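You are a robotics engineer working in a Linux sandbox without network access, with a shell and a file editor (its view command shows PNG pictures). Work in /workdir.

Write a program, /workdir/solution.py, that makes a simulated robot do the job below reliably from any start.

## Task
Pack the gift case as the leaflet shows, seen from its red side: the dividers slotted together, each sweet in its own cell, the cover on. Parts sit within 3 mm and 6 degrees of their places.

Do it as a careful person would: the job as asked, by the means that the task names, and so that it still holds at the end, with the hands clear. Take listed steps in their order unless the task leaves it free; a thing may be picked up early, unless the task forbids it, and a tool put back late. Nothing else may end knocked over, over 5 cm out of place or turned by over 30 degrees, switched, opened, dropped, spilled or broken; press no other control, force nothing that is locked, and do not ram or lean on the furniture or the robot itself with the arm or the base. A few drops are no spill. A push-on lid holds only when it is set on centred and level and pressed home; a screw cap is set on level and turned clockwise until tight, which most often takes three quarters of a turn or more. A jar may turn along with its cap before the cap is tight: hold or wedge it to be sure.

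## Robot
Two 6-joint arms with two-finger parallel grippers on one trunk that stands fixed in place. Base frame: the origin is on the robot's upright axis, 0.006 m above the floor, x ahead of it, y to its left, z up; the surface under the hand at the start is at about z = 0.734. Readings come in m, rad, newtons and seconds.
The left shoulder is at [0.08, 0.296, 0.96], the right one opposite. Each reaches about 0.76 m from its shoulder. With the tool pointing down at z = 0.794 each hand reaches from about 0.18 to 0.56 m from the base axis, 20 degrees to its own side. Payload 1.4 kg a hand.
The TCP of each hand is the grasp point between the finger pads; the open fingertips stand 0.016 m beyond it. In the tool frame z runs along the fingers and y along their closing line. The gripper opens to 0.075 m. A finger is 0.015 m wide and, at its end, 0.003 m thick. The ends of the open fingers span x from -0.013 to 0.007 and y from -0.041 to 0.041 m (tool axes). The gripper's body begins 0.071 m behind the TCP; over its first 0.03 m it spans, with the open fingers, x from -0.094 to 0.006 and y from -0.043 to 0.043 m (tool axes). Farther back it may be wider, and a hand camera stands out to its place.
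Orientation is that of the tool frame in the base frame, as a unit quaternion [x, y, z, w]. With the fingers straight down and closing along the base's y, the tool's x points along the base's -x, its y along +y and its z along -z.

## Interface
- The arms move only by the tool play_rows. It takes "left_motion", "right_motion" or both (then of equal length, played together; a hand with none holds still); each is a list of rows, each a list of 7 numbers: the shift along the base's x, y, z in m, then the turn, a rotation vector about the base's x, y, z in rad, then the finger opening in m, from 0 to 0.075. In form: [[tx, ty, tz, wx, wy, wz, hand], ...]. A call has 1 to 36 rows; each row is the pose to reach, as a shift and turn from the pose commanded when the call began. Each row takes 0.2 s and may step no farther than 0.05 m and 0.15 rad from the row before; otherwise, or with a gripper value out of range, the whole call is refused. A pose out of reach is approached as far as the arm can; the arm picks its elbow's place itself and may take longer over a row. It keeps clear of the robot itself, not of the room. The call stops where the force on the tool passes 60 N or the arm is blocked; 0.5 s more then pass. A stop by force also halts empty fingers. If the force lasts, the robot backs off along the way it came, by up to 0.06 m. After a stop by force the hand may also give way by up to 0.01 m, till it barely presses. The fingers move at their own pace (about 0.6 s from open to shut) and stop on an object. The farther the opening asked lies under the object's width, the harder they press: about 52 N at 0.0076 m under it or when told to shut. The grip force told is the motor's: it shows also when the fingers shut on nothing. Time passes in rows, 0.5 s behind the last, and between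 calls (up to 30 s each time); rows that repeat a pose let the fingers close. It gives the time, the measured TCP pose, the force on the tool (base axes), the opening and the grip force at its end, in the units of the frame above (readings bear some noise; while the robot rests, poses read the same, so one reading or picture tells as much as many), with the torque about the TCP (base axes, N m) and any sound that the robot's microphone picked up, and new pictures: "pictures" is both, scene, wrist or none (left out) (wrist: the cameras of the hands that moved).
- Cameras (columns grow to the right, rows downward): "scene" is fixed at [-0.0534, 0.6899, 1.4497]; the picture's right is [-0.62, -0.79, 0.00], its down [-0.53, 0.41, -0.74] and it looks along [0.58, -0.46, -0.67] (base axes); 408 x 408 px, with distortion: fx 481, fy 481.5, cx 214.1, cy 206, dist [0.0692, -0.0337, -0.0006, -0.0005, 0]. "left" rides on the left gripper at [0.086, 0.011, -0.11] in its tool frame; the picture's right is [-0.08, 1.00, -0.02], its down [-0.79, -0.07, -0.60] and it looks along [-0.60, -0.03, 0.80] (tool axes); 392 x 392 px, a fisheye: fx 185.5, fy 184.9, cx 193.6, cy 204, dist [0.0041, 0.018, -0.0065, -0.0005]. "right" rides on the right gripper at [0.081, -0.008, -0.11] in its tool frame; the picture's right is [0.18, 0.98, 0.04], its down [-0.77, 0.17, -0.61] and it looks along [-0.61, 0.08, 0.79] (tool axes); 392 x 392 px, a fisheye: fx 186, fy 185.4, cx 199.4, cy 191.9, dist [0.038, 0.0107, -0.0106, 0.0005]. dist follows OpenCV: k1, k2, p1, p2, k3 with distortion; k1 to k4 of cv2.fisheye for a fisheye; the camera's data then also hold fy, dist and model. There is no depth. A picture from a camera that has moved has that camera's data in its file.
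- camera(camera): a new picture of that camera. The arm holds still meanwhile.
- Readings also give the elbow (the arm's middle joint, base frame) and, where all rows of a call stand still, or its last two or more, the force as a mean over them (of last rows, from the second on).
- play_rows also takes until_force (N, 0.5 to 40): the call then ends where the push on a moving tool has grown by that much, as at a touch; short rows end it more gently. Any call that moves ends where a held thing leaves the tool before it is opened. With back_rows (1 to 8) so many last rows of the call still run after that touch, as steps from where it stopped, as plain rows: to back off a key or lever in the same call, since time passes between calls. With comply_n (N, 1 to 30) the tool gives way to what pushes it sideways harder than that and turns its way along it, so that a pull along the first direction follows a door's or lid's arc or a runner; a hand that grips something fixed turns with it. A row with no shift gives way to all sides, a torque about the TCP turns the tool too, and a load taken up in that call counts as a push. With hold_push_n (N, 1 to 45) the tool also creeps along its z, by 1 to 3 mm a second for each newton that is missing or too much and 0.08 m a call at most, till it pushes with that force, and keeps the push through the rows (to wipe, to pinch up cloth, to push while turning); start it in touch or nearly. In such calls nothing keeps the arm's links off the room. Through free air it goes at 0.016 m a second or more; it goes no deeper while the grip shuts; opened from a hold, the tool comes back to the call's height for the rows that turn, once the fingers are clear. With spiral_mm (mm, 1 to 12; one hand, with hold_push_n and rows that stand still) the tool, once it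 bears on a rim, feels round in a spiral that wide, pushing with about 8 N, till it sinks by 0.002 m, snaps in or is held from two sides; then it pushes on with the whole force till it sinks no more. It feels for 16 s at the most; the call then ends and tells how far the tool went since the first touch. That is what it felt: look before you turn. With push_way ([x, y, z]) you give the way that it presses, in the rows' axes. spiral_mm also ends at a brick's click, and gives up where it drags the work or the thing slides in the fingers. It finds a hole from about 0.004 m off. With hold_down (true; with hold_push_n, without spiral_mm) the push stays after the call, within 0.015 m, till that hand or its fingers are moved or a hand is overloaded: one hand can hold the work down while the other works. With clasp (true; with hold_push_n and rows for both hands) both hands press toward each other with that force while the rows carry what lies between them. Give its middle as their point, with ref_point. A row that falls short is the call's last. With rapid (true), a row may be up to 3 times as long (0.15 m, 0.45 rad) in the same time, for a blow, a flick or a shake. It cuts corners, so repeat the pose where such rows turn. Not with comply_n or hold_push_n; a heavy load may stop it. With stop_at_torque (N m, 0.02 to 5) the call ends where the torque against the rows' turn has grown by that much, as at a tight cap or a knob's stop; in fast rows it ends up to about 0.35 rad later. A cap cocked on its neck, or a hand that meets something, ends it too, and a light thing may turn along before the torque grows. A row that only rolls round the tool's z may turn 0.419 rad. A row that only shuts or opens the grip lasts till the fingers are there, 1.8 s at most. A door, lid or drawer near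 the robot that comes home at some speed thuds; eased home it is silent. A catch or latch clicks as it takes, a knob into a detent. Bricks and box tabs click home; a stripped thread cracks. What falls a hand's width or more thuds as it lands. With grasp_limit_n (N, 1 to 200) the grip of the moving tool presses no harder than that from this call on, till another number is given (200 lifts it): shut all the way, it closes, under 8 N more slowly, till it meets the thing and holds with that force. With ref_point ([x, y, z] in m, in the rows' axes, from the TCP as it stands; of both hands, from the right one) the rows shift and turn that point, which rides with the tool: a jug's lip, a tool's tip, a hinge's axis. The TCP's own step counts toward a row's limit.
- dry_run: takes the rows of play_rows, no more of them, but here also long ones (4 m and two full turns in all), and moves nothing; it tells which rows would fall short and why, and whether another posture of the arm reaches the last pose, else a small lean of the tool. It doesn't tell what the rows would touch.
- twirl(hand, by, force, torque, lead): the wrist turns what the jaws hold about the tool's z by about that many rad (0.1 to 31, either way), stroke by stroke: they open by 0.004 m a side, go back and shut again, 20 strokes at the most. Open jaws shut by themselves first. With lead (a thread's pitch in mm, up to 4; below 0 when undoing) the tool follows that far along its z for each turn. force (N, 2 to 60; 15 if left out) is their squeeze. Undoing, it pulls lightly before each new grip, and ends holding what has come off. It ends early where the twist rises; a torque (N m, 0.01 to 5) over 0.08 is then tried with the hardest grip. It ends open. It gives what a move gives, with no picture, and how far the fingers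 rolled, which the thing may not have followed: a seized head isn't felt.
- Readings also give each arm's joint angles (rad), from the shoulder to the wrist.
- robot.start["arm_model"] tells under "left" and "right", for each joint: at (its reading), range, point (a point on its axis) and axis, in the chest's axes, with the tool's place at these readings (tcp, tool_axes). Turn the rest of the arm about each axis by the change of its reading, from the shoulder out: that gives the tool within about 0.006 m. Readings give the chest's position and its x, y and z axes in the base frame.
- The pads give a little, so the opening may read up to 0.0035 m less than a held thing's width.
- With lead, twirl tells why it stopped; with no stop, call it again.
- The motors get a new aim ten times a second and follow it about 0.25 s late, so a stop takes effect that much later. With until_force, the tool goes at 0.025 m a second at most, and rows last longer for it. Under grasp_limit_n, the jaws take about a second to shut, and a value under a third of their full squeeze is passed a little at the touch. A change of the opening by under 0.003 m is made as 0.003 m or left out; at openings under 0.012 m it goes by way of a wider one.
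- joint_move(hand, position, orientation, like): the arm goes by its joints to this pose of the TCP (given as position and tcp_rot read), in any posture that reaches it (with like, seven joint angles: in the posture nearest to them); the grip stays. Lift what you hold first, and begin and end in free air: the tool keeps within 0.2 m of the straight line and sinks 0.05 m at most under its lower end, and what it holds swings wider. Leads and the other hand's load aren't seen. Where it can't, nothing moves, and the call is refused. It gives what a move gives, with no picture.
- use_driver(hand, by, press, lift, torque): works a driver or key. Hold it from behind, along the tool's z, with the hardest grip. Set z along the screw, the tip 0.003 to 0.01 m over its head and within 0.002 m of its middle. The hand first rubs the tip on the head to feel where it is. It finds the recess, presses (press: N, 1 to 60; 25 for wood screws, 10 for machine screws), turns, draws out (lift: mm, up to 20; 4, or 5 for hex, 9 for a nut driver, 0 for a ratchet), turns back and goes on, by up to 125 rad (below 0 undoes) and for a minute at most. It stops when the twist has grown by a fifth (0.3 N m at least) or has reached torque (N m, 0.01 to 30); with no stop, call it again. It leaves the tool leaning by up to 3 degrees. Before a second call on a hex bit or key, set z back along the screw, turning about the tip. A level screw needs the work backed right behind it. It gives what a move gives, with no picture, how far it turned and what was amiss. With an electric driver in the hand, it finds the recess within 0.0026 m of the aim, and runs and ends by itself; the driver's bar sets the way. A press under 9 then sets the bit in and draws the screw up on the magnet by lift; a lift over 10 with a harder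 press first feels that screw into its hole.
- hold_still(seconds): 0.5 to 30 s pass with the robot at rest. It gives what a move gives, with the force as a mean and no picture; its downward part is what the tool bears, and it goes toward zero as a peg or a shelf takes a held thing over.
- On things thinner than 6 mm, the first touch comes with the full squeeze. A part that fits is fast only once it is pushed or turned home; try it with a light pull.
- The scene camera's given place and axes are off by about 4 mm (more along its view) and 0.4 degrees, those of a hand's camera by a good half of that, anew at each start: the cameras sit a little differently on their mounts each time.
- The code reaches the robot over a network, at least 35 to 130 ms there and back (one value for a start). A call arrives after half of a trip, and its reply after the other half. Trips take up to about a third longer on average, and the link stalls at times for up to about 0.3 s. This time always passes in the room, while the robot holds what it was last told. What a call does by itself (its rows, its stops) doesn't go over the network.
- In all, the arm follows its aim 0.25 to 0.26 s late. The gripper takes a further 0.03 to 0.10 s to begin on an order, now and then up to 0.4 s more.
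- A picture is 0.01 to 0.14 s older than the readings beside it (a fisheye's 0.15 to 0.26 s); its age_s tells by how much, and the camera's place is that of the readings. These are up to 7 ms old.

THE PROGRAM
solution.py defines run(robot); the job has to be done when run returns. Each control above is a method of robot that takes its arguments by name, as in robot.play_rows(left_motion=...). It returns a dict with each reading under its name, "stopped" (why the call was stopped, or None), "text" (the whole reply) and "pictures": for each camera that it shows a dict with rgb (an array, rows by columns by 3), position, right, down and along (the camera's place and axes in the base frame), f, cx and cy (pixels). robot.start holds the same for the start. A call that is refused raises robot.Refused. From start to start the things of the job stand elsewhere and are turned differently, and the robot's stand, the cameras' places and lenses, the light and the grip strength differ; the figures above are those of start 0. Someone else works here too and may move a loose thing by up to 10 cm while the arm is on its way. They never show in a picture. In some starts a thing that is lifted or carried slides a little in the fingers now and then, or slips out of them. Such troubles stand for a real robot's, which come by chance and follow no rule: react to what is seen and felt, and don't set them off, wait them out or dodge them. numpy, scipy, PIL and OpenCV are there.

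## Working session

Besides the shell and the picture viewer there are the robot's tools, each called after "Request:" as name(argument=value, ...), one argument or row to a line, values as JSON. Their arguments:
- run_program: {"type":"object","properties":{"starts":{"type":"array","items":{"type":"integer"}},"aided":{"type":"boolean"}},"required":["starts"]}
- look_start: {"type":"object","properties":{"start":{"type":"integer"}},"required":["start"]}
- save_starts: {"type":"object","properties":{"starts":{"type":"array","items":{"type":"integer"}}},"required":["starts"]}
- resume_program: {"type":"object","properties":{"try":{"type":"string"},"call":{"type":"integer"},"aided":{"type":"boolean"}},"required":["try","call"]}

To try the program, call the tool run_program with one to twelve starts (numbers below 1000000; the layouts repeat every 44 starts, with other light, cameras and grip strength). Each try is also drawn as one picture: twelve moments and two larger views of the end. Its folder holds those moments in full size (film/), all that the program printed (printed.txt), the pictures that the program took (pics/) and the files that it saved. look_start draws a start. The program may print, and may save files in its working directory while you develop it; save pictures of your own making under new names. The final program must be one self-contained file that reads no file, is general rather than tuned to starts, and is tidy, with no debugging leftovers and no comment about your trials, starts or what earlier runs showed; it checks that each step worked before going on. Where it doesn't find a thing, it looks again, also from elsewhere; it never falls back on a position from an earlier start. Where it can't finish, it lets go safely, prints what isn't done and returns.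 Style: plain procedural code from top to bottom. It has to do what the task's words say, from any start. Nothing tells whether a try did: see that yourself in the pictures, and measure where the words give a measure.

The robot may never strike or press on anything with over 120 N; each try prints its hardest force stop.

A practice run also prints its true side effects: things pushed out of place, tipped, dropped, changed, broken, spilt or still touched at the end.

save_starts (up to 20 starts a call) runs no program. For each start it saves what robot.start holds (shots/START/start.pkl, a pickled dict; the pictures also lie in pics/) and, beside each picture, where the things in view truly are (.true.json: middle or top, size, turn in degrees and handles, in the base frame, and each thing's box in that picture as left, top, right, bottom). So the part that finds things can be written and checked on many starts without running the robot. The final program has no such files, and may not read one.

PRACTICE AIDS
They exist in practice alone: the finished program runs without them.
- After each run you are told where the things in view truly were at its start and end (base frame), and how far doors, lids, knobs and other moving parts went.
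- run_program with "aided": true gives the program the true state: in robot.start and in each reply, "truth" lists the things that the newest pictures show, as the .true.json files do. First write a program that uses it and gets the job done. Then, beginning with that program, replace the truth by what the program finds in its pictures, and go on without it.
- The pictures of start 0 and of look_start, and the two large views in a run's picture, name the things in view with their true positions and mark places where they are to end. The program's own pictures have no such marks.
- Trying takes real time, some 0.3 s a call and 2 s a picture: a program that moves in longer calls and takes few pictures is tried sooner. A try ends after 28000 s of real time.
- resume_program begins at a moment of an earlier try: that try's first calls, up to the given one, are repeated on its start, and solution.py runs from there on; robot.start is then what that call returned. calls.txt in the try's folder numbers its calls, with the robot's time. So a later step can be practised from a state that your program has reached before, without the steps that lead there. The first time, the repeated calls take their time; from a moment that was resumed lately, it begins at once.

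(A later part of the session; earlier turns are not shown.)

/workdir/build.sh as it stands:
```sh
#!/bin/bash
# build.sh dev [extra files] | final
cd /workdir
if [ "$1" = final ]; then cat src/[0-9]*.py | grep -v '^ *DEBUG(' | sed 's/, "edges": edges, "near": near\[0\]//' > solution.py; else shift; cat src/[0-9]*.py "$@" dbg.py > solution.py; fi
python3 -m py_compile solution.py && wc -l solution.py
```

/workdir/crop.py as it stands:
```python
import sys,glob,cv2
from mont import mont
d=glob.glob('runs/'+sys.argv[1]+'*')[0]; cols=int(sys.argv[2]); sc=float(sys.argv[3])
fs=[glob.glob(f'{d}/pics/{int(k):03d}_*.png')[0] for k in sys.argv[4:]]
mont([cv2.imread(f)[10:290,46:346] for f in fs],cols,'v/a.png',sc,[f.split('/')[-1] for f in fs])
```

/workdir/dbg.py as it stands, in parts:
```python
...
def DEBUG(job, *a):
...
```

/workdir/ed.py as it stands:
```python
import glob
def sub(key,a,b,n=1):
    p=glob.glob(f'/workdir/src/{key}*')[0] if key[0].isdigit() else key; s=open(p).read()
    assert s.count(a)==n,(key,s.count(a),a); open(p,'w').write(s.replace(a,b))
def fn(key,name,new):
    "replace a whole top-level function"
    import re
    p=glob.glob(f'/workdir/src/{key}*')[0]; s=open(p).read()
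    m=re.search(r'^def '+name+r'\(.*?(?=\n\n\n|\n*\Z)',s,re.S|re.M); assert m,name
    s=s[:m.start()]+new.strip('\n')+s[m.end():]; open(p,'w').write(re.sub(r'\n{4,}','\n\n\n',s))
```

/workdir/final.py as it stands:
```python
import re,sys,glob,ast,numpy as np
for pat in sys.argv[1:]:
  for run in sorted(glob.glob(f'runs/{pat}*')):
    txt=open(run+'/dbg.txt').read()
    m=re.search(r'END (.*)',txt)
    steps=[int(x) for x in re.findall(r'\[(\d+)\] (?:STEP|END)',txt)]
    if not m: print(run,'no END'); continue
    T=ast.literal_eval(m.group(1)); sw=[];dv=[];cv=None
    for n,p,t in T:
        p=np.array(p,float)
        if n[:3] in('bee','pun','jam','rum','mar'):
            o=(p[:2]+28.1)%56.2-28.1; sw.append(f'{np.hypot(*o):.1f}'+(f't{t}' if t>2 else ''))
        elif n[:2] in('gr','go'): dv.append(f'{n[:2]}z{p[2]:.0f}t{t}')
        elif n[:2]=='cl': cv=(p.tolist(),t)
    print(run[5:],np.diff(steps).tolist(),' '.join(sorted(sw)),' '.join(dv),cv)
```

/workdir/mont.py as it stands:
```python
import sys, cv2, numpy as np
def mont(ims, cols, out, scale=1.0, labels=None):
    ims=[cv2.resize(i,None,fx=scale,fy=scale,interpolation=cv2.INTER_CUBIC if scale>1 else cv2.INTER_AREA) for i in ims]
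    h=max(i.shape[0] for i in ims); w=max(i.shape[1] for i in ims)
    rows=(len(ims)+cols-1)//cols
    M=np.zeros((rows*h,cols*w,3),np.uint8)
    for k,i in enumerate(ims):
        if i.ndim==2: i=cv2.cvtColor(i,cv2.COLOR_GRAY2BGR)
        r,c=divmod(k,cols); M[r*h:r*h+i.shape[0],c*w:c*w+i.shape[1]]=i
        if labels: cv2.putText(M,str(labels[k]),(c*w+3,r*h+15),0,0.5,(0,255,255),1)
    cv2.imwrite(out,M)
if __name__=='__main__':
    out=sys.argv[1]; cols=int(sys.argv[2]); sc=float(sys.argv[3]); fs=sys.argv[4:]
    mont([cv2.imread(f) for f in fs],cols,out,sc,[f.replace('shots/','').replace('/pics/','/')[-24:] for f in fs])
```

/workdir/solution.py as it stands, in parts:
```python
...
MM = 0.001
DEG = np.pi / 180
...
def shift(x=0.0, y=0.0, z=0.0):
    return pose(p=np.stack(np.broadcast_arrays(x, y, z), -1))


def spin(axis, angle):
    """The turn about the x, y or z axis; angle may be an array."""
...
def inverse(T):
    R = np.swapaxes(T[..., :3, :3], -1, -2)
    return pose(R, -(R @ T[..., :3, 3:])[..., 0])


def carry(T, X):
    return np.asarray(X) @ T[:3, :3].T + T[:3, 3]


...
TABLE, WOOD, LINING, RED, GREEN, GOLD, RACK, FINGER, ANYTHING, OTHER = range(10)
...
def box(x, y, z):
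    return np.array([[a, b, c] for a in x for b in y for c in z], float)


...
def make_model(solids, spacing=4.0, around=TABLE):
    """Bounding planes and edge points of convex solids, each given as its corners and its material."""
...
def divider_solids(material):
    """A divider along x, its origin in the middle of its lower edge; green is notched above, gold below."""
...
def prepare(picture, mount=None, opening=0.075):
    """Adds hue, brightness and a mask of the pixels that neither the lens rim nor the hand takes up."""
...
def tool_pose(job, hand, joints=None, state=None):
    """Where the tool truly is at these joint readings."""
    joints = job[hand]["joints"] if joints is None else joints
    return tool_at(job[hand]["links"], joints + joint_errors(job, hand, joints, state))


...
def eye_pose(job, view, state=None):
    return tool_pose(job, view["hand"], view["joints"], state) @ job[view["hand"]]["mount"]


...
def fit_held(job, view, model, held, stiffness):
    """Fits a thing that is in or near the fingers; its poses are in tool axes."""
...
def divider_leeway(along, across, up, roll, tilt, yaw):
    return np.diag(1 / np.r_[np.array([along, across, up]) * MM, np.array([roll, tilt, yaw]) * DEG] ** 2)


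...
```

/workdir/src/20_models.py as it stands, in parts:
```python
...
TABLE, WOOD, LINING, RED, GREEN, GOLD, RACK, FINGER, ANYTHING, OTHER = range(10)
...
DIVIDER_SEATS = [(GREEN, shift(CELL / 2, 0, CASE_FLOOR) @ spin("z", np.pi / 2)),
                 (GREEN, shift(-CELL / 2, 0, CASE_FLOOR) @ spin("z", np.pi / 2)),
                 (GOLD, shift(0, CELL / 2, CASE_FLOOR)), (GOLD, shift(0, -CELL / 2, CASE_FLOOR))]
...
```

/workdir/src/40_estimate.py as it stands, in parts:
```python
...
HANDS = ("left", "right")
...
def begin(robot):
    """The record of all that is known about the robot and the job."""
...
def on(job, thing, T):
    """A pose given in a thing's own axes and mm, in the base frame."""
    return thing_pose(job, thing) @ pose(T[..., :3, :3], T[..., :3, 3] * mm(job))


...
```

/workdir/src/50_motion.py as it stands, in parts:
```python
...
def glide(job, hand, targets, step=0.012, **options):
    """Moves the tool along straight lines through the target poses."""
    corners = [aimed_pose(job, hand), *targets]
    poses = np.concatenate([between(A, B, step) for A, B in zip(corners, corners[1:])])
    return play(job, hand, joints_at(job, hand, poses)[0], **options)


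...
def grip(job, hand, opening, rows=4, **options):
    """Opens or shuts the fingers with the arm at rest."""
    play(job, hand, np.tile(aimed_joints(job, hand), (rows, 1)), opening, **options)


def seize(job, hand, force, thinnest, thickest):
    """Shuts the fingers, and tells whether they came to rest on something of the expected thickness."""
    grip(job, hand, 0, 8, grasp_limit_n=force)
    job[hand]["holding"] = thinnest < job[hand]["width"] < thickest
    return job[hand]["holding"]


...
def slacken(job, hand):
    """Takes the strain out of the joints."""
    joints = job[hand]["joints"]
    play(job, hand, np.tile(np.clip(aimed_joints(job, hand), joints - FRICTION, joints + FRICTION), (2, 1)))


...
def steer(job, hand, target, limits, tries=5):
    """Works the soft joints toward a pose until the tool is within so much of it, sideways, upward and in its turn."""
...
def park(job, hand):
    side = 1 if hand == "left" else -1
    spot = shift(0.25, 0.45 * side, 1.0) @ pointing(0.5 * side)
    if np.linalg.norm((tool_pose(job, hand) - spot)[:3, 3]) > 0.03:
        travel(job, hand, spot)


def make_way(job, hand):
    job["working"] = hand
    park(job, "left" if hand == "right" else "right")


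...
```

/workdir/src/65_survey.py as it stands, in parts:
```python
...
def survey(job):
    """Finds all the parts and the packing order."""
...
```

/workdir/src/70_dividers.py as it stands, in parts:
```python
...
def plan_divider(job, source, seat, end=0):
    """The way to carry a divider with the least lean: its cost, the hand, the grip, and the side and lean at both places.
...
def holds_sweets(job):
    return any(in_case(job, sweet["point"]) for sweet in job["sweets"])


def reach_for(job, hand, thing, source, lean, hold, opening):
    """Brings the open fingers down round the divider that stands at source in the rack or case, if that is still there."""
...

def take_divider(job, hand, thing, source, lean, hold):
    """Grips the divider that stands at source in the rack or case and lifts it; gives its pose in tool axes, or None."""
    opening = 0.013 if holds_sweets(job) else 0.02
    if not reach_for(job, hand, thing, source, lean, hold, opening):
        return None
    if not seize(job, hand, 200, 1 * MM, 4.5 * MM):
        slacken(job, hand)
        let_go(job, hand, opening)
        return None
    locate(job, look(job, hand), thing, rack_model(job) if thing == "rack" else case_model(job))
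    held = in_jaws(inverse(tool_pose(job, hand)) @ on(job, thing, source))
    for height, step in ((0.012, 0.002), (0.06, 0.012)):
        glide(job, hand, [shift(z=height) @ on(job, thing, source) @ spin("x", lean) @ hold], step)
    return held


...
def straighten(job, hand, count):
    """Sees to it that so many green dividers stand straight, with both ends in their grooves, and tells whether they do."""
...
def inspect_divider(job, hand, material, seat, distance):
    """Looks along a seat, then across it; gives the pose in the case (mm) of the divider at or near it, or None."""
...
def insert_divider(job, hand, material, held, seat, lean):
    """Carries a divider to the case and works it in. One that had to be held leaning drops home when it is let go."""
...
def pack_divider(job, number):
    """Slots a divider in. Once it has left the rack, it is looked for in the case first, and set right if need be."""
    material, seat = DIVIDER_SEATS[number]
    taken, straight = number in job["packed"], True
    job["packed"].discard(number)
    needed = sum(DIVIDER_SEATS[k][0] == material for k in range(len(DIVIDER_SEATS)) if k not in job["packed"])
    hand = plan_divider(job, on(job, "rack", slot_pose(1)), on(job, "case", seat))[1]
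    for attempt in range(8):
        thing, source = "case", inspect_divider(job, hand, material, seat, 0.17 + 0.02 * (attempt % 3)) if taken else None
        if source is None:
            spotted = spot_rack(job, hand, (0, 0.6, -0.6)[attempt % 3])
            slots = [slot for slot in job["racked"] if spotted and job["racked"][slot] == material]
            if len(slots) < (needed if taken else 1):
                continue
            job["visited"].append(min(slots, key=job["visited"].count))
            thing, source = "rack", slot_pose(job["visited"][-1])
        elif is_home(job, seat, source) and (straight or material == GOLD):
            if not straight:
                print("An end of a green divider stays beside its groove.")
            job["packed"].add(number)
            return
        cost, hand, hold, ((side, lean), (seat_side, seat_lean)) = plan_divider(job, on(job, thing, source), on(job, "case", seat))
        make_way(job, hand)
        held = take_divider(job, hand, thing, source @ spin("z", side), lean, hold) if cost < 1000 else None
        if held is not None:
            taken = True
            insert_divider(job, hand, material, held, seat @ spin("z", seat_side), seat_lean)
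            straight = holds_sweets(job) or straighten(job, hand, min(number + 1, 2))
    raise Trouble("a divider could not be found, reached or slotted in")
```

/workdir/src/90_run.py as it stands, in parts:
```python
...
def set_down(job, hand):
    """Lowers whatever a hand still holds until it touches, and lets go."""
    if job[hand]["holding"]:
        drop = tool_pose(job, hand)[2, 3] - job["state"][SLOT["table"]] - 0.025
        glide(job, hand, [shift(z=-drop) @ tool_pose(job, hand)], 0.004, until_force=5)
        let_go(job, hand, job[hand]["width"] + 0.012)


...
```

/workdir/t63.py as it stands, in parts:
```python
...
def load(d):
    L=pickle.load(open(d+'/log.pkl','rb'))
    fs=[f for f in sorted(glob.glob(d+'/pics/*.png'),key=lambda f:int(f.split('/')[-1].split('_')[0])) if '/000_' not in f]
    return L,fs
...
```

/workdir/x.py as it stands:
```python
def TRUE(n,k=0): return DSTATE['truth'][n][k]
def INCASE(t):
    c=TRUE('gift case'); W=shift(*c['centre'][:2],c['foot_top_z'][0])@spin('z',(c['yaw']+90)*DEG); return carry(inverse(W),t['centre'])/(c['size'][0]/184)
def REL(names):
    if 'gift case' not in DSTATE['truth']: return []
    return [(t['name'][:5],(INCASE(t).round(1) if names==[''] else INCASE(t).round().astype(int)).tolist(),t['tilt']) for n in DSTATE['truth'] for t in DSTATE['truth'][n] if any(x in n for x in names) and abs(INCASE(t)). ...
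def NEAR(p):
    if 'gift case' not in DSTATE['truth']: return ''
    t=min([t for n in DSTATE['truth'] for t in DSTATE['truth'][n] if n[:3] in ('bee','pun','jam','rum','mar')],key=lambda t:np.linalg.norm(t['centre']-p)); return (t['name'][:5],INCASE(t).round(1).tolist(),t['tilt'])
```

```bash
cd /workdir && cat > t72.py <<'EOF'
import glob,re,sys,numpy as np
np.set_printoptions(precision=1,suppress=True,linewidth=200)
lim=float(sys.argv[2])
for f in sorted(glob.glob('runs/'+sys.argv[1]+'_*/dbg.txt')):
    pl='';E=[]
    for l in open(f):
        if '] places' in l: pl=' '.join(l.split('places')[1].split())
        m=re.match(r"\[(\d+)\] result \((\d), (\d)\) (\S+) \[(.*?)\] (\S+) \('(\w+)\s?\w*', \[(.*?)\]",l)
        if m:
            a=np.array(m[5].split(),float)[:2]; t=np.array(m[8].split(','),float)[:2]; E.append(a-t)
            if np.linalg.norm(a-t)>lim: print('  ',f[5:-8],m[1],m[2],m[3],m[7],a,t,pl)
    if E and len(sys.argv)>3: print(f[5:-8],len(E),np.median(E,0),np.std(E,0))
EOF
python3 t72.py '05[3-8]' 2.0; python3 - <<'EOF'
import pickle,glob
for d in glob.glob('/workdir/runs/05*_start18')+glob.glob('/workdir/runs/05*_start150'):
    L=pickle.load(open(d+'/log.pkl','rb')); print(d[-14:],sorted({(tuple(t['centre']),t['yaw']) for e in L for t in (e['truth'] or []) if t['name']=='gift case'}))
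EOF
./build.sh dev x.py
```

```text
   055_start32 318 2 1 punch [60.1  0.5] [55.5  0.1] [63.44 0.94 56.73 0.12]
   055_start32 352 2 1 punch [62.8  0.2] [56.6  0.1] [67.82 0.64 57.75 -0.22]
   055_start32 368 2 1 punch [54.3  2.4] [56.6  0.1] [57.05 0.08 51.58 4.64]
   055_start32 474 2 0 beehi [61.5 58.1] [55.5 57.7] [56.03 57.98 66.98 58.31]
   055_start32 485 2 0 beehi [61.8 58.2] [55.5 57.7] [56.33 57.99 67.31 58.4 ]
   055_start32 496 2 0 beehi [58.8 57.7] [55.5 57.7] [61.96 58.11 55.7 57.38]
   055_start32 996 2 0 beehi [57.6 58.4] [54.4 56.7] [56.1 57. 59.08 59.75]
   055_start32 1028 2 0 beehi [63.9 56.8] [56.5 56.7] [57.93 56.48 69.82 57.17]
   055_start32 1039 2 0 beehi [68.7 56.7] [56.5 56.7] [68.69 58.93 68.71 56.74 66.48 56.58]
   055_start32 1114 2 1 punch [64.7  0.7] [55.5  0.1] [66.52 0.73 56.16 -0.04 64.67 3.5 ]
   055_start32 1125 2 1 punch [65.2  0.5] [55.5  0.1] [69. 0.33 65.19 0.66 55.95 0.47]
   055_start32 1141 2 1 punch [69.2  0.6] [55.5  0.1] [69.2 0.57 63.75 0.34 72.07 5.76]
   055_start41 779 1 2 punch [ -7.1 -68. ] [ -0.9 -58.2] [ -6.71 -68.27 -7.41 -67.66]
   056_start39 424 2 1 punch [58.5 -0.3] [58.8 53.8] [58.25 -0.95 60.29 3.79 58.47 -0.34]
   056_start39 639 2 0 beehi [54.1 56.6] [ 51.6 114.9] [54.05 56.63 50.18 56.64 56.33 54.35]
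   056_start39 653 2 0 beehi [50.9 57.9] [ 51.6 114.9] [51.17 58.4 50.68 57.43]
   056_start39 691 2 0 beehi [60.3 56.6] [ 57.9 115.8] [61.62 53.93 57.71 56.58 60.31 59.72]
   056_start39 722 2 0 beehi [53.4 56.5] [ 50.6 113.9] [53.4 55.92 50.37 58.36 54.36 56.51]
   056_start39 747 2 0 beehi [60.9 54.2] [ 56.8 116.9] [60.9 54.71 60.84 53.77]
   056_start39 782 2 0 beehi [55.4 53.7] [ 51.6 113.9] [54.78 54.1 55.94 53.33]
   056_start39 813 2 0 beehi [53.5 58.7] [ 51.6 115.9] [54.12 56.41 52.89 60.96]
   056_start39 841 2 0 beehi [57.9 54.1] [ 54.7 115.9] [58.55 54.09 56.18 51.31 57.93 55.94]
   058_start150 564 1 0 rum [-1.8 54.7] [ 0.5 56.2] [-1.31 55.15 -2.24 54.34]
   058_start150 766 0 1 rum [-57.1  -0.9] [-55.   -0.5] [-56.76 -0.57 -57.35 -1.21]
s/058_start150 [((0.597, -0.021, 0.743), -95.0), ((0.597, -0.021, 0.743), -94.0), ((0.597, -0.02, 0.743), -95.0), ((0.598, -0.022, 0.743), -95.0), ((0.598, -0.021, 0.743), -95.0), ((0.599, -0.022, 0.743), -95.0), ((0.599, -0.021, 0.743), -95.0)]
2007 solution.py
```

Request:
run_program(
  starts=[458,442,262,258],
  aided=true,
)

```text
start 458: the program ran to its end; ended at 498 s after 195 calls; force stops 0; side effects: none; picture: runs/069_start458/film.png
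truly, at the start (base frame, m): green divider middle [0.43, -0.235, 0.745], turned -114.0 degrees; gold divider middle [0.481, -0.258, 0.745], turned -114.0 degrees; green divider middle [0.456, -0.246, 0.745], turned -114.0 degrees; gold divider middle [0.507, -0.269, 0.745], turned -114.0 degrees; beehive sweet middle [0.616, 0.28, 0.749], turned 79.0 degrees; punch cake middle [0.599, 0.144, 0.747], turned 120.0 degrees; jam biscuit middle [0.62, 0.234, 0.745], turned 127.0 degrees; rum ball middle [0.503, 0.319, 0.748], turned 11.0 degrees; marzipan dome middle [0.552, 0.187, 0.748], turned 53.0 degrees; punch cake middle [0.508, 0.228, 0.747], turned 63.0 degrees; jam biscuit middle [0.483, 0.155, 0.745], turned -121.0 degrees; rum ball middle [0.553, 0.291, 0.748], turned -125.0 degrees; beehive sweet middle [0.549, 0.246, 0.749], turned 157.0 degrees; clear cover middle [0.695, -0.411, 0.752], turned 76.0 degrees; divider rack middle [0.468, -0.252, 0.736], turned -114.0 degrees
truly, at the end (base frame, m): green divider middle [0.618, -0.023, 0.751], turned 85.0 degrees; gold divider middle [0.481, -0.258, 0.745], turned -114.0 degrees; green divider middle [0.455, -0.246, 0.745], turned -114.0 degrees; gold divider middle [0.507, -0.269, 0.745], turned -114.0 degrees; beehive sweet middle [0.616, 0.28, 0.749], turned 79.0 degrees; punch cake middle [0.599, 0.144, 0.747], turned 120.0 degrees; jam biscuit middle [0.62, 0.234, 0.745], turned 127.0 degrees; rum ball middle [0.503, 0.319, 0.748], turned 11.0 degrees; marzipan dome middle [0.552, 0.187, 0.748], turned 53.0 degrees; punch cake middle [0.508, 0.228, 0.747], turned 63.0 degrees; jam biscuit middle [0.483, 0.155, 0.745], turned -121.0 degrees; rum ball middle [0.553, 0.291, 0.748], turned -125.0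 degrees; beehive sweet middle [0.549, 0.246, 0.749], turned 157.0 degrees; clear cover middle [0.695, -0.411, 0.752], turned 76.0 degrees; divider rack middle [0.468, -0.252, 0.736], turned -114.0 degrees
Stopped: a divider could not be found, reached or slotted in. Not done: green divider, green divider, gold divider, gold divider, back row of sweets, middle row of sweets, front row of sweets, last check of the packing, cover.

start 442: the program ran to its end; ended at 1487 s after 937 calls; force stops 0; side effects: none; picture: runs/069_start442/film.png
truly, at the start (base frame, m): green divider middle [0.507, -0.271, 0.763], turned -82.0 degrees; gold divider middle [0.565, -0.263, 0.763], turned -82.0 degrees; green divider middle [0.536, -0.267, 0.763], turned -82.0 degrees; gold divider middle [0.594, -0.259, 0.763], turned -82.0 degrees; beehive sweet middle [0.478, 0.352, 0.766], turned 151.0 degrees; punch cake middle [0.606, 0.235, 0.765], turned -104.0 degrees; jam biscuit middle [0.545, 0.218, 0.763], turned -140.0 degrees; rum ball middle [0.444, 0.274, 0.766], turned 42.0 degrees; marzipan dome middle [0.402, 0.301, 0.765], turned 70.0 degrees; punch cake middle [0.533, 0.353, 0.765], turned -147.0 degrees; jam biscuit middle [0.46, 0.19, 0.763], turned -79.0 degrees; rum ball middle [0.552, 0.309, 0.766], turned 77.0 degrees; beehive sweet middle [0.511, 0.253, 0.766], turned -147.0 degrees; clear cover middle [0.727, -0.235, 0.771], turned -90.0 degrees; sweets tray middle [0.505, 0.279, 0.751], turned -65.0 degrees; divider rack middle [0.55, -0.265, 0.753], turned -82.0 degrees
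truly, at the end (base frame, m): green divider middle [0.61, 0.019, 0.762], turned 94.0 degrees; gold divider middle [0.581, 0.044, 0.762], turned 4.0 degrees; green divider middle [0.555, 0.016, 0.762], turned 94.0 degrees; gold divider middle [0.585, -0.01, 0.762], turned 4.0 degrees; beehive sweet middle [0.531, -0.041, 0.767], turned 113.0 degrees; punch cake middle [0.638, 0.02, 0.766], turned -126.0 degrees; jam biscuit middle [0.526, 0.068, 0.764], turned -171.0 degrees; rum ball middle [0.58, 0.073, 0.767], turned 12.0 degrees; marzipan dome middle [0.584, 0.017, 0.766], turned 41.0 degrees; punch cake middle [0.587, -0.038, 0.766], turned -169.0 degrees; jam biscuit middle [0.641, -0.035, 0.764], turned -95.0 degrees; rum ball middle [0.529, 0.015, 0.767], turned 32.0 degrees; beehive sweet middle [0.635, 0.076, 0.767], turned -161.0 degrees; clear cover middle [0.583, 0.017, 0.789], turned -87.0 degrees; sweets tray middle [0.505, 0.279, 0.751], turned -65.0 degrees; divider rack middle [0.55, -0.266, 0.753], turned -82.0 degrees

start 262: the program ran to its end; ended at 1715 s after 989 calls; force stops 0; side effects: none; picture: runs/069_start262/film.png
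truly, at the start (base frame, m): green divider middle [0.416, -0.302, 0.762], turned -98.0 degrees; gold divider middle [0.479, -0.311, 0.762], turned -98.0 degrees; green divider middle [0.447, -0.306, 0.762], turned -98.0 degrees; gold divider middle [0.511, -0.316, 0.762], turned -98.0 degrees; beehive sweet middle [0.53, 0.248, 0.765], turned 32.0 degrees; punch cake middle [0.599, 0.141, 0.764], turned 69.0 degrees; jam biscuit middle [0.452, 0.252, 0.761], turned -143.0 degrees; rum ball middle [0.544, 0.111, 0.765], turned -23.0 degrees; marzipan dome middle [0.583, 0.266, 0.764], turned -53.0 degrees; punch cake middle [0.467, 0.193, 0.764], turned 24.0 degrees; jam biscuit middle [0.541, 0.169, 0.761], turned 84.0 degrees; rum ball middle [0.599, 0.211, 0.765], turned 159.0 degrees; beehive sweet middle [0.471, 0.113, 0.765], turned -133.0 degrees; clear cover middle [0.653, -0.322, 0.77], turned -95.0 degrees; divider rack middle [0.463, -0.309, 0.751], turned -98.0 degrees; sweets tray middle [0.529, 0.184, 0.749], turned -78.0 degrees
truly, at the end (base frame, m): green divider middle [0.556, -0.081, 0.761], turned 90.0 degrees; gold divider middle [0.526, -0.111, 0.761], turned 179.0 degrees; green divider middle [0.496, -0.081, 0.761], turned -91.0 degrees; gold divider middle [0.527, -0.051, 0.761], turned 179.0 degrees; beehive sweet middle [0.466, -0.138, 0.766], turned -5.0 degrees; punch cake middle [0.526, -0.139, 0.765], turned 37.0 degrees; jam biscuit middle [0.468, -0.021, 0.763], turned 180.0 degrees; rum ball middle [0.526, -0.021, 0.766], turned -38.0 degrees; marzipan dome middle [0.526, -0.08, 0.765], turned -91.0 degrees; punch cake middle [0.586, -0.082, 0.765], turned -29.0 degrees; jam biscuit middle [0.586, -0.141, 0.763], turned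 24.0 degrees; rum ball middle [0.466, -0.08, 0.766], turned 128.0 degrees; beehive sweet middle [0.587, -0.022, 0.766], turned -178.0 degrees; clear cover middle [0.525, -0.079, 0.79], turned -90.0 degrees; divider rack middle [0.468, -0.31, 0.751], turned -97.0 degrees

start 258: the program ran to its end; ended at 1403 s after 820 calls; force stops 0; side effects: none; picture: runs/069_start258/film.png
truly, at the start (base frame, m): green divider middle [0.385, -0.24, 0.748], turned -98.0 degrees; gold divider middle [0.448, -0.249, 0.748], turned -98.0 degrees; green divider middle [0.416, -0.244, 0.748], turned -98.0 degrees; gold divider middle [0.479, -0.253, 0.748], turned -98.0 degrees; beehive sweet middle [0.45, 0.323, 0.75], turned -116.0 degrees; punch cake middle [0.522, 0.316, 0.749], turned -114.0 degrees; jam biscuit middle [0.37, 0.297, 0.747], turned 165.0 degrees; rum ball middle [0.501, 0.254, 0.75], turned 71.0 degrees; marzipan dome middle [0.449, 0.175, 0.749], turned -178.0 degrees; punch cake middle [0.395, 0.231, 0.749], turned -84.0 degrees; jam biscuit middle [0.392, 0.179, 0.747], turned -90.0 degrees; rum ball middle [0.509, 0.199, 0.75], turned 49.0 degrees; beehive sweet middle [0.455, 0.23, 0.75], turned -141.0 degrees; clear cover middle [0.659, -0.273, 0.756], turned -169.0 degrees; sweets tray middle [0.451, 0.248, 0.735], turned -86.0 degrees; divider rack middle [0.432, -0.247, 0.737], turned -98.0 degrees
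truly, at the end (base frame, m): green divider middle [0.543, -0.003, 0.747], turned 93.0 degrees; gold divider middle [0.511, 0.025, 0.747], turned -177.0 degrees; green divider middle [0.483, -0.006, 0.747], turned -87.0 degrees; gold divider middle [0.515, -0.035, 0.747], turned -177.0 degrees; beehive sweet middle [0.57, 0.057, 0.752], turned -146.0 degrees; punch cake middle [0.518, -0.064, 0.751], turned -151.0 degrees; jam biscuit middle [0.451, 0.052, 0.748], turned 167.0 degrees; rum ball middle [0.511, 0.055, 0.752], turned 78.0 degrees; marzipan dome middle [0.512, -0.005, 0.751], turned 153.0 degrees; punch cake middle [0.574, -0.003, 0.751], turned -132.0 degrees; jam biscuit middle [0.577, -0.062, 0.748], turned -120.0 degrees; rum ball middle [0.454, -0.008, 0.752], turned 64.0 degrees; beehive sweet middle [0.458, -0.067, 0.752], turned -178.0 degrees; clear cover middle [0.513, -0.006, 0.776], turned -177.0 degrees; divider rack middle [0.432, -0.247, 0.737], turned -98.0 degrees; sweets tray middle [0.451, 0.248, 0.735], turned -86.0 degrees
```

```bash
cd /workdir && cp solution.py dev_solution.py; cp bak/solution_068.py solution.py; python3 t72.py 069 1.5 all; python3 final.py 069 | cut -c1-250
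```

```text
   069_start258 251 2 2 jam [ 56.8 -55.9] [ 57.8 -57.2] [ 57.09 -55.63 56.6 -56.22]
069_start258 24 [-0.3  0.2] [0.3 0.5]
069_start262 27 [0.3 0.3] [0.7 0.4]
069_start442 24 [-0.1 -0.1] [0.4 0.5]
069_start258 [31, 36, 31, 51, 32, 219, 201, 130, 49, 40] 0.2 0.9 0.9 0.9 1.0 1.3 1.8 1.9 2.0 goz15t0 goz15t5 grz15t0 grz15t0 ([-0.0, -0.9, 42.7], 0)
069_start262 [30, 51, 35, 45, 32, 197, 245, 275, 45, 34] 0.0 0.6 0.7 1.0 1.1 1.1 1.1 1.5 1.6 grz15t0 grz15t0 goz15t0 goz15t0 ([-1.0, 0.9, 42.5], 0)
069_start442 [31, 36, 35, 32, 34, 262, 235, 185, 52, 35] 0.3 0.9 1.0 1.0 1.3 1.3 1.4 1.7 2.1 grz15t0 grz15t0 goz15t3 goz15t0 ([0.0, 0.0, 42.9], 0)
069_start458 [31, 164]  grz23t11 None
```

```bash
cd /workdir && grep -E "\] +(ends|plan|result|try|inspect|now|off|slots)|seize|grip<" runs/069_start458/dbg.txt | sed -E 's/ +/ /g' | cut -c1-150 | head -64; ls runs/069_start458/pics | grep png | sed 's/.png//;s/_right/r/;s/_left/l/' | tr '\n' ' '
```

```text
[31] plan right 14.11 [ 55.33 0. 24.68 -0. -160.01 -0. ] [180. 0. 180. 8.]
[33] slots {0: 4, 1: 4, 2: 5, 3: 5}
[33] plan right 14.14 [ 55.24 0. 24.65 -0. -160.01 -0. ] [ 0. 0. 180. 8.]
[40] mv r grip<seize [ 453.3 -185.3 761.3] lag [0.6 0.6 1.7] [ 0 2 -12 10 -1 2] F [-1.1, 0.1, -0.6] w 0.002 59.8 
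[47] try
[48] off [-5. 0. 0. 22.62 34.62] [0 0 0 0 0] 0 [-5.57 -1.98 -2.9 19.91 30.22]
[49] now [-5. 0. 0. 22.62 34.62] [0 0 0 0 0] 0.1466 [-6.09 1.57 1.28 22.73 34.14]
[53] now [-4.41 0.23 0.53 17.36 28.46]
[54] off [ 0. 0. 0. 14.92 24.62] [0. 1.8 0.6 0. 0. ] 0.1466 [ 1.94 1.52 2.81 14.42 23.49]
[55] off [ 0. 0. 0. 14.92 24.62] [0. 1.8 0.6 0. 0. ] 0.01659 [ 2.35 1.68 2.86 14.79 23.37]
[56] now [ 0. 0. 0. 14.92 24.62] [0. 1.8 0.6 0. 0. ] -0.1197 [ 2.56 1.05 1.71 14.33 22.61]
[57] off [ 0.5 0. 0. 14.92 16.62] [0. 0. 1.8 0. 0. ] -0.1197 [ 4.86 1.54 2.47 15.75 19.01]
[58] now [ 0.5 0. 0. 14.92 16.62] [0. 0. 1.8 0. 0. ] -0.24 [ 2.06 0.07 0.26 16.26 19.4 ]
[59] now [ 0. 0. 0. 14.92 24.62] [0. 2.4 0.8 0. 0. ] -0.24 [ 2.68 -0.39 0. 13.34 20.57]
[60] now [ 0.5 0. 0. 14.92 16.62] [0. 0. 2.4 0. 0. ] -0.24 [ 3.91 -0.12 -0.45 16.59 18.78]
[61] now [ 0. 0. 0. 14.92 24.62] [0. 3. 1. 0. 0.] -0.24 [ 2.47 -0.27 -0.34 14.6 22.46]
[62] now [ 0.5 0. 0. 14.92 16.62] [0 0 3 0 0] -0.24 [ 3.26 0.35 0.08 16.86 19.75]
[62] result False [('green', [27, -1, 37], 8)]
[64] try
[65] off [-5. 0. 0. 22.6 34.6] [0 0 0 0 0] 0 [-9.21 -1.57 -2.73 24.03 35.51]
[66] off [-5. 0. 0. 22.6 34.6] [0 0 0 0 0] 0.1288 [-6.8 2.48 2.35 24.8 36.95]
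[67] now [-5. 0. 0. 22.6 34.6] [0 0 0 0 0] -0.01589 [-5.99 -0.28 -0.21 21.99 33.48]
[71] now [-5.55 1.09 0.77 17.69 29. ]
[72] now [ 0. 0. 0. 14.91 24.6 ] [0. 1.8 0.6 0. 0. ] -0.01589 [ 1.66 0.61 1.18 15.7 24.84]
[73] off [ 0.5 0. 0. 14.91 16.6 ] [0. 0. 1.8 0. 0. ] -0.01589 [ 4.33 1.87 2.57 11.55 11.46]
[74] now [ 0.5 0. 0. 14.91 16.6 ] [0. 0. 1.8 0. 0. ] -0.1491 [ 3.59 1.18 1.5 10.98 10.96]
[74] result True [('green', [27, -1, 30], 8)]
[75] now [ 0. 0. 0. 12.9 12.9] [0. 0. 0. 0. 0.] -0.1491 [ 1.19 0.07 -0.45 11.31 10.94]
[77] mv r grip<let_go [612.7 -83.4 767.3] lag [ 2. -0.8 2.9] [-3 -5 2 -5 -3 1] F [1.1, 0.0, 0.7] w 0.0131 0 
[80] ends [23.41 40.85 1.85] [('green', [6, -2, 15], 7)]
[80] plan left 51.48 [-58.86 0. 22.69 0. 145.01 0. ] [180. 17. 180. 17.]
[89] mv l grip<tuck_end [601.8 34.9 755.7] lag [-0.1 1.6 5. ] [-3 -7 -9 21 -3 5] F [-2.1, 1.0, 0.5] w 0.0071 0.1 stopped in row 1 (left hand): the hel
[90] off [0 0 0 0 0] [0 0 0 0 0] 0 [-4.22 2.72 2.91 0.84 0.96]
[91] now [0 0 0 0 0] [0 0 0 0 0] -0.1689 [-3.42 0.52 1.42 -1.31 -0.56]
[92] now [0 0 0 0 0] [0. 2.3 2.3 0. 0. ] -0.1689 [-1.13 -1.99 -1.42 -1.57 -0.75]
[93] mv l grip<let_go [624.3 32.5 759. ] lag [-1.2 -0.4 -2.3] [ 0 -6 23 -17 -5 -4] F [1.5, -0.8, 0.1] w 0.0202 0 
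[100] ends [12.42 0.07 1.01] [('green', [22, 0, 18], 7)]
[100] plan right 26.04 [ 55.11 0. 24.6 -0. -160.01 -0. ] [180. 7. 180. 7.]
[111] mv r grip<tuck_end [617.4 -79.9 762.7] lag [8.1 3.1 8.8] [ 1 -17 11 -38 -3 2] F [1.7, 0.4, 3.0] w 0.0065 0 
[112] now [0 0 0 0 0] [0 0 0 0 0] 0 [ 1.3 -0.19 0.29 -0.29 -0.37]
[113] now [0 0 0 0 0] [0. 2.3 2.3 0. 0. ] 0 [ 0.93 -0.52 -0.54 0.3 0.32]
[114] mv r grip<let_go [618. -81.3 764.1] lag [0.2 1.2 1.8] [ 1 7 -20 12 -4 -4] F [1.2, 0.4, 0.3] w 0.0201 0.1 
[117] ends [8.72 2.04 4.89] [('green', [21, 0, 23], 6)]
[117] plan right 26.35 [ 55.16 0. 24.62 -0. -160.01 -0. ] [180. 7. 180. 7.]
[124] mv r grip<tuck_end [615.9 -81.3 761.5] lag [0.7 1. 3.9] [ 2 -5 -6 6 1 3] F [1.1, 0.5, 0.1] w 0.006 0.5 
[125] now [0 0 0 0 0] [0 0 0 0 0] 0 [-0.71 -0.47 -0.37 0.72 1.07]
[126] now [0 0 0 0 0] [0. 2.3 2.3 0. 0. ] 0 [-0.69 -0.6 -1.04 -0.31 -0.14]
[127] mv r grip<let_go [616.2 -81.6 761.4] lag [-0.1 0.2 0.7] [ 0 2 -7 4 -3 -5] F [-1.5, 0.0, 0.3] w 0.0199 0 
[130] ends [9.99 0.74 6.96] [('green', [19, 0, 22], 9)]
[130] plan left 51.37 [-58.84 0. 22.69 0. 145.01 0. ] [180. 17. 180. 17.]
[143] mv l grip<tuck_end [618.1 31.9 759.1] lag [6.1 1.5 9.4] [ -4 -18 6 -15 7 5] F [1.5, -0.2, 0.6] w 0.0083 0 
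[144] off [0 0 0 0 0] [0 0 0 0 0] 0 [-1.21 2.83 3.85 0.43 0.32]
[145] now [0 0 0 0 0] [0 0 0 0 0] -0.2004 [-0.97 1.13 1.61 -2.12 -1.76]
[146] off [0 0 0 0 0] [0. 2.3 2.3 0. 0. ] -0.2004 [-1.21 -2.18 -1.84 0.6 1.11]
[147] mv l grip<let_go [625. 32.4 758.9] lag [-1.1 0.4 -1. ] [ -1 -7 19 -11 -3 -1] F [-0.8, 0.5, -0.9] w 0.0197 0 
[152] ends [8.96 2.7 6.31] [('green', [21, 0, 23], 11)]
[154] inspect 0.4111 [-0.03 5.33 -8.37 -9.39 1.13 -0.82] [('green', [21, 0, 23], 11)]
[156] inspect 0.03929 [-0.89 6.45 -6.06 -9.6 0.44 -0.45] [('green', [21, 0, 23], 11)]
[158] slots {1: 4, 2: 5, 3: 5}
[160] inspect 0.388 [ 0.04 5.2 -8.34 -9.34 0.54 -0.33] [('green', [21, 0, 23], 11)]
[162] inspect 0.4 [ -0.45 10.58 3.63 -11.48 -1.14 0.45] [('green', [21, 0, 23], 11)]
[164] slots {1: 4, 2: 5, 3: 5}
[166] inspect 0.3904 [ 0.1 6.14 -5.51 -9.23 -0.61 -0.32] [('green', [21, 0, 23], 11)]
[168] inspect 0.4342 [ -0.63 11.45 4.68 -11.84 0.02 -0.46] [('green', [21, 0, 23], 11)]
000l 000r 000_scene 005l 008l 011r 013r 016r 018l 022l 025l 027l 033r 035r 038r 040r 043r 045r 048r 053r 061r 084r 103r 108l 110l 127r 129r 131r 146r 149r 151r 161r 166l 168l 186r 188r 190r 193r 195r 197r 199r 201r 203r 206r 208r 210r 212r 214r 217r 219r 221r 223r 225r 227r 230r 232r 
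```

```bash
cd /workdir && python3 crop.py 069_start458 4 1.25 84 103 127 146 161 186 188 190; grep -E "^\[(7[3-9]|80)\]" runs/069_start458/dbg.txt | sed -E 's/ +/ /g' | cut -c1-150; grep -E "^\[89\]" runs/069_start458/dbg.txt | cut -c100-330
```

```text
[73] mv r work_in<enter_grooves [617.9 -85.9 772.4] lag [4.3 7.7 6.7] [ 6 1 -14 -16 -22 0] F [-1.2, 1.0, 0.4] w 0.002 59.6 
[73] off [ 0.5 0. 0. 14.91 16.6 ] [0. 0. 1.8 0. 0. ] -0.01589 [ 4.33 1.87 2.57 11.55 11.46]
[74] mv r work_in<enter_grooves [617.1 -85.1 771.9] lag [6.4 5.6 7. ] [ 2 -6 2 -34 -20 1] F [-6.7, -0.4, 1.8] w 0.002 59.9 
[74] now [ 0.5 0. 0. 14.91 16.6 ] [0. 0. 1.8 0. 0. ] -0.1491 [ 3.59 1.18 1.5 10.98 10.96]
[74] result True [('green', [27, -1, 30], 8)]
[75] mv r work_in<push_home [616.3 -82.6 772.2] lag [ 9.4 4. 13.6] [ -3 -8 -19 -18 -24 0] F [0.0, 0.1, 0.7] w 0.002 59.5 
[75] now [ 0. 0. 0. 12.9 12.9] [0. 0. 0. 0. 0.] -0.1491 [ 1.19 0.07 -0.45 11.31 10.94]
[76] mv r slacken<insert_divider [616.6 -82.2 771.9] lag [5.8 0.6 7.8] [ -3 -3 -16 -5 -9 1] F [0.4, 0.3, 0.9] w 0.002 60.4 
[77] mv r grip<let_go [612.7 -83.4 767.3] lag [ 2. -0.8 2.9] [-3 -5 2 -5 -3 1] F [1.1, 0.0, 0.7] w 0.0131 0 
[78] mv r glide<rise [612.5 -83.2 815.2] lag [-0.2 0.3 -2.1] [ 0 9 -10 4 -1 -1] F [-0.9, 0.8, 0.7] w 0.0131 0 
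[79] mv r travel<look_at [586.3 -17.8 815.4] lag [-1. -1.1 -3.8] [-2 5 3 0 -2 6] F [4.5, 1.7, 0.2] w 0.0131 0 
[80] fit case 0.84 395 [ 0.01 0.02 1.35 0.1 -0.18 0.05]
[80] ends [23.41 40.85 1.85] [('green', [6, -2, 15], 7)]
[80] plan left 51.48 [-58.86 0. 22.69 0. 145.01 0. ] [180. 17. 180. 17.]
, 0.5] w 0.0071 0.1 stopped in row 1 (left hand): the held thing left the tool; the commanded pose is now the measured one stopped in row 1 (left hand): the held thing left the tool; the commanded pose is now the measured one
```

View /workdir/v/a.png

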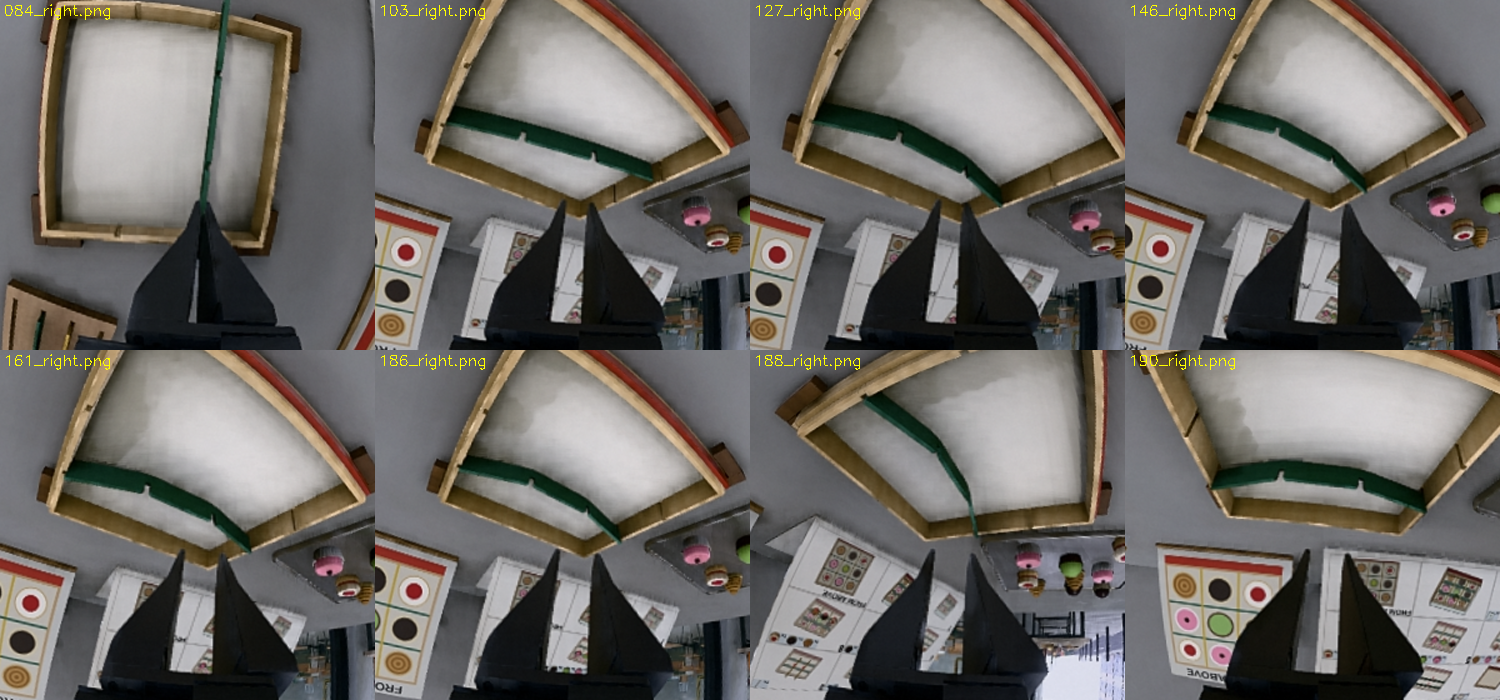

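```bash
cd /workdir && grep -n "^def fit_held" -A10 src/*.py | cut -d- -f3- ; grep -h "^def seize" -A12 src/*.py; grep -h "^def let_go" -A10 src/*.py; cat > t73.py <<'EOF'
import sys,glob,pickle,json,cv2,numpy as np
from solution import *
np.set_printoptions(precision=1,suppress=True,linewidth=200)
rng=np.random.default_rng(0); model=make_model(divider_solids(GREEN),2,ANYTHING); R={}
for d in sorted(glob.glob('runs/058_*')+glob.glob('runs/069_*')+glob.glob('runs/067_*')+glob.glob('runs/064_*')):
    L=pickle.load(open(d+'/log.pkl','rb'))
    pics=sorted([f for f in glob.glob(d+'/pics/*.png') if '/000_' not in f],key=lambda f:int(f.split('/')[-1].split('_')[0]))
    if len(pics)!=len(L): continue
    for e,f in [(e,f) for e,f in zip(L,pics) if e['who']=='watch_divider' and len(e['job']['packed'])<2][:2]:
        job=e['job']; v=e['view']; h=v['hand']
        pic=json.load(open(f[:-4]+'.json')); pic['rgb']=cv2.imread(f)[...,::-1].copy()
        view=prepare(pic,job[h]['mount'],job[h]['width']); view.update(v)
        held=inverse(tool_pose(job,h))@eye_pose(job,view)@e['fits'][0][3]
        for up in (0,4,8):
            start=held@shift(rng.normal()*MM,0,-up*MM)@spin('y',rng.normal()*DEG)
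            for name,lw in (('a',(2,.4,5,.4,1.5,.4)),('b',(1.5,.4,7,.4,1,.4))):
                fit=fit_held(job,view,model,start,divider_leeway(*lw))
                ends=box((-.08,.08),[0],[0]); R.setdefault((name,up),[]).append(np.r_[(carry(inverse(held)@fit['pose'],ends)-ends)[:,2]/MM,fit['share']])
for k in sorted(R):
    r=np.array(R[k]); print(k,len(r),np.percentile(abs(r[:,:2]).max(1),[50,80,95]),np.median(r[:,:2]).round(1),np.percentile(r[:,2],[5,50]))
EOF
python3 t73.py
```

```text
src/50_motion.py:212:def fit_held(job, view, model, held, stiffness):
    """Fits a thing that is in or near the fingers; its poses are in tool axes."""
    mount, size = job[view["hand"]]["mount"], mm(job) / MM
    expected = inverse(mount) @ held
    expected[:3, 3] /= size
    loose = np.linalg.inv(np.linalg.inv(stiffness) + depth_doubt(model, expected))
    fit = fit_pose(view, model, expected, loose)
    DEBUG(job, view, fit, expected, "held")
    seen = expected @ from_six(np.linalg.solve(stiffness, loose @ to_six(inverse(expected) @ fit["pose"])))
    return dict(fit, pose=mount @ pose(seen[:3, :3], seen[:3, 3] * size))

def seize(job, hand, force, thinnest, thickest):
    """Shuts the fingers, and tells whether they came to rest on something of the expected thickness."""
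    grip(job, hand, 0, 8, grasp_limit_n=force)
    job[hand]["holding"] = thinnest < job[hand]["width"] < thickest
    return job[hand]["holding"]


def pinch(job, hand, width, wide):
    """Grips a frail thing with the last of the fingers' smallest step, where they are slowest, and tighter if need be.

    Only part of that step is asked for: it is made in full, and the motor doesn't press on to get there.
    """
    for opening in width - np.arange(7) * 0.4 * MM:
def let_go(job, hand, opening):
    """Opens the fingers and draws them up. The case may have been nudged within its play."""
    job[hand].update(holding=False, load=[])
    k = SLOT["case"] + np.arange(4)
    job["doubt"][k, k] += np.square([0.5 * MM, 0.5 * MM, 0, 0.2 * DEG])
    grip(job, hand, opening)
    rise(job, hand, 0.05)


def travel(job, hand, target, **options):
    """Swings the arm by its joints, through free air, without sinking on the way."""
('a', 0) 56 [3.3 4.8 5.6] 1.3 [0.7 0.9]
('a', 4) 56 [3.3 5.7 7.7] -1.2 [0.6 0.9]
('a', 8) 56 [5.6 7.9 9.8] -4.6 [0.4 0.9]
('b', 0) 56 [4.5 6.2 9. ] 2.2 [0.7 0.9]
('b', 4) 56 [4.6 6.5 8.4] 1.0 [0.6 0.9]
('b', 8) 56 [ 4.1  8.4 10.4] -2.4 [0.4 0.9]
```

```bash
cd /workdir && grep -c press_down src/70_dividers.py; cat > e1.py <<'EOF'
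from ed import *
sub('70','''def take_divider(job, hand, thing, source, lean, hold):
    """Grips the divider that stands at source in the rack or case and lifts it; gives its pose in tool axes, or None."""
    opening = 0.013 if holds_sweets(job) else 0.02
    if not reach_for(job, hand, thing, source, lean, hold, opening):
        return None
''','''def press_down(job, hand):
    """Pushes a wedged divider to the floor and comes back up open, so that the next grip takes it at a known height."""
    grasp = tool_pose(job, hand)
    if seize(job, hand, 200, 1 * MM, 4.5 * MM):
        glide(job, hand, [shift(z=-0.013) @ grasp], 0.002)
        slacken(job, hand)
    job[hand]["holding"] = False
    grip(job, hand, 0.016)
    steer(job, hand, grasp, (1.5 * MM, 1 * MM, 0.8 * DEG))


def take_divider(job, hand, thing, source, lean, hold, wedged):
    """Grips the divider that stands at source in the rack or case and lifts it; gives its pose in tool axes, or None."""
    opening = 0.04 if wedged else 0.013 if holds_sweets(job) else 0.02
    if not reach_for(job, hand, thing, source, lean, hold, opening):
        return None
    if wedged:
        DEBUG(job, "press", REL(["green"]))
        press_down(job, hand)
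        DEBUG(job, "pressed", REL(["green"]))
''')
sub('70','''        thing, source = "case", inspect_divider(job, hand, material, seat, 0.17 + 0.02 * (attempt % 3)) if taken else None
''','''        thing, wedged = "case", material == GREEN and not straight
        source = seat if wedged else inspect_divider(job, hand, material, seat, 0.17 + 0.02 * (attempt % 3)) if taken else None
''')
sub('70','and (straight or material == GOLD):','and not wedged:')
sub('70','lean, hold) if cost < 1000 else None','lean, hold, wedged) if cost < 1000 else None')
EOF
PYTHONPATH=. python3 e1.py; cat > x5.py <<'EOF'
def run(robot):
    job = begin(robot); survey(job)
    try:
        DEBUG(job, "STEP", "green")
        resumed = robot.start["clock"] > 5
        if not resumed: pack_divider(job, 0)
        ok = not resumed; bad = 0
        for k in range(3 if resumed else 16):
            material, seat = DIVIDER_SEATS[0]; job["packed"].discard(0)
            cost, hand, hold, ((side, lean), (ss, sl)) = plan_divider(job, on(job, "case", seat), on(job, "case", seat))
            make_way(job, hand)
            held = take_divider(job, hand, "case", seat @ spin("z", side), lean, hold, not ok or k % 5 == 4)
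            if held is None: print("not taken", k); break
            insert_divider(job, hand, material, held, seat @ spin("z", ss), sl)
            ok = straighten(job, hand, 1); bad = 0 if ok else bad + 1
            if bad > 2: print("not straight", k); break
            if ok and resumed: break
    except Trouble as t: print(t)
    for hand in HANDS: set_down(job, hand); park(job, hand)
EOF
./build.sh dev x.py x5.py; sed -n '150,153p' runs/069_start458/calls.txt
```

```text
0
2042 solution.py
150 395.5 s play_rows
151 402.6 s play_rows
152 402.7 s camera
153 405.3 s play_rows
```

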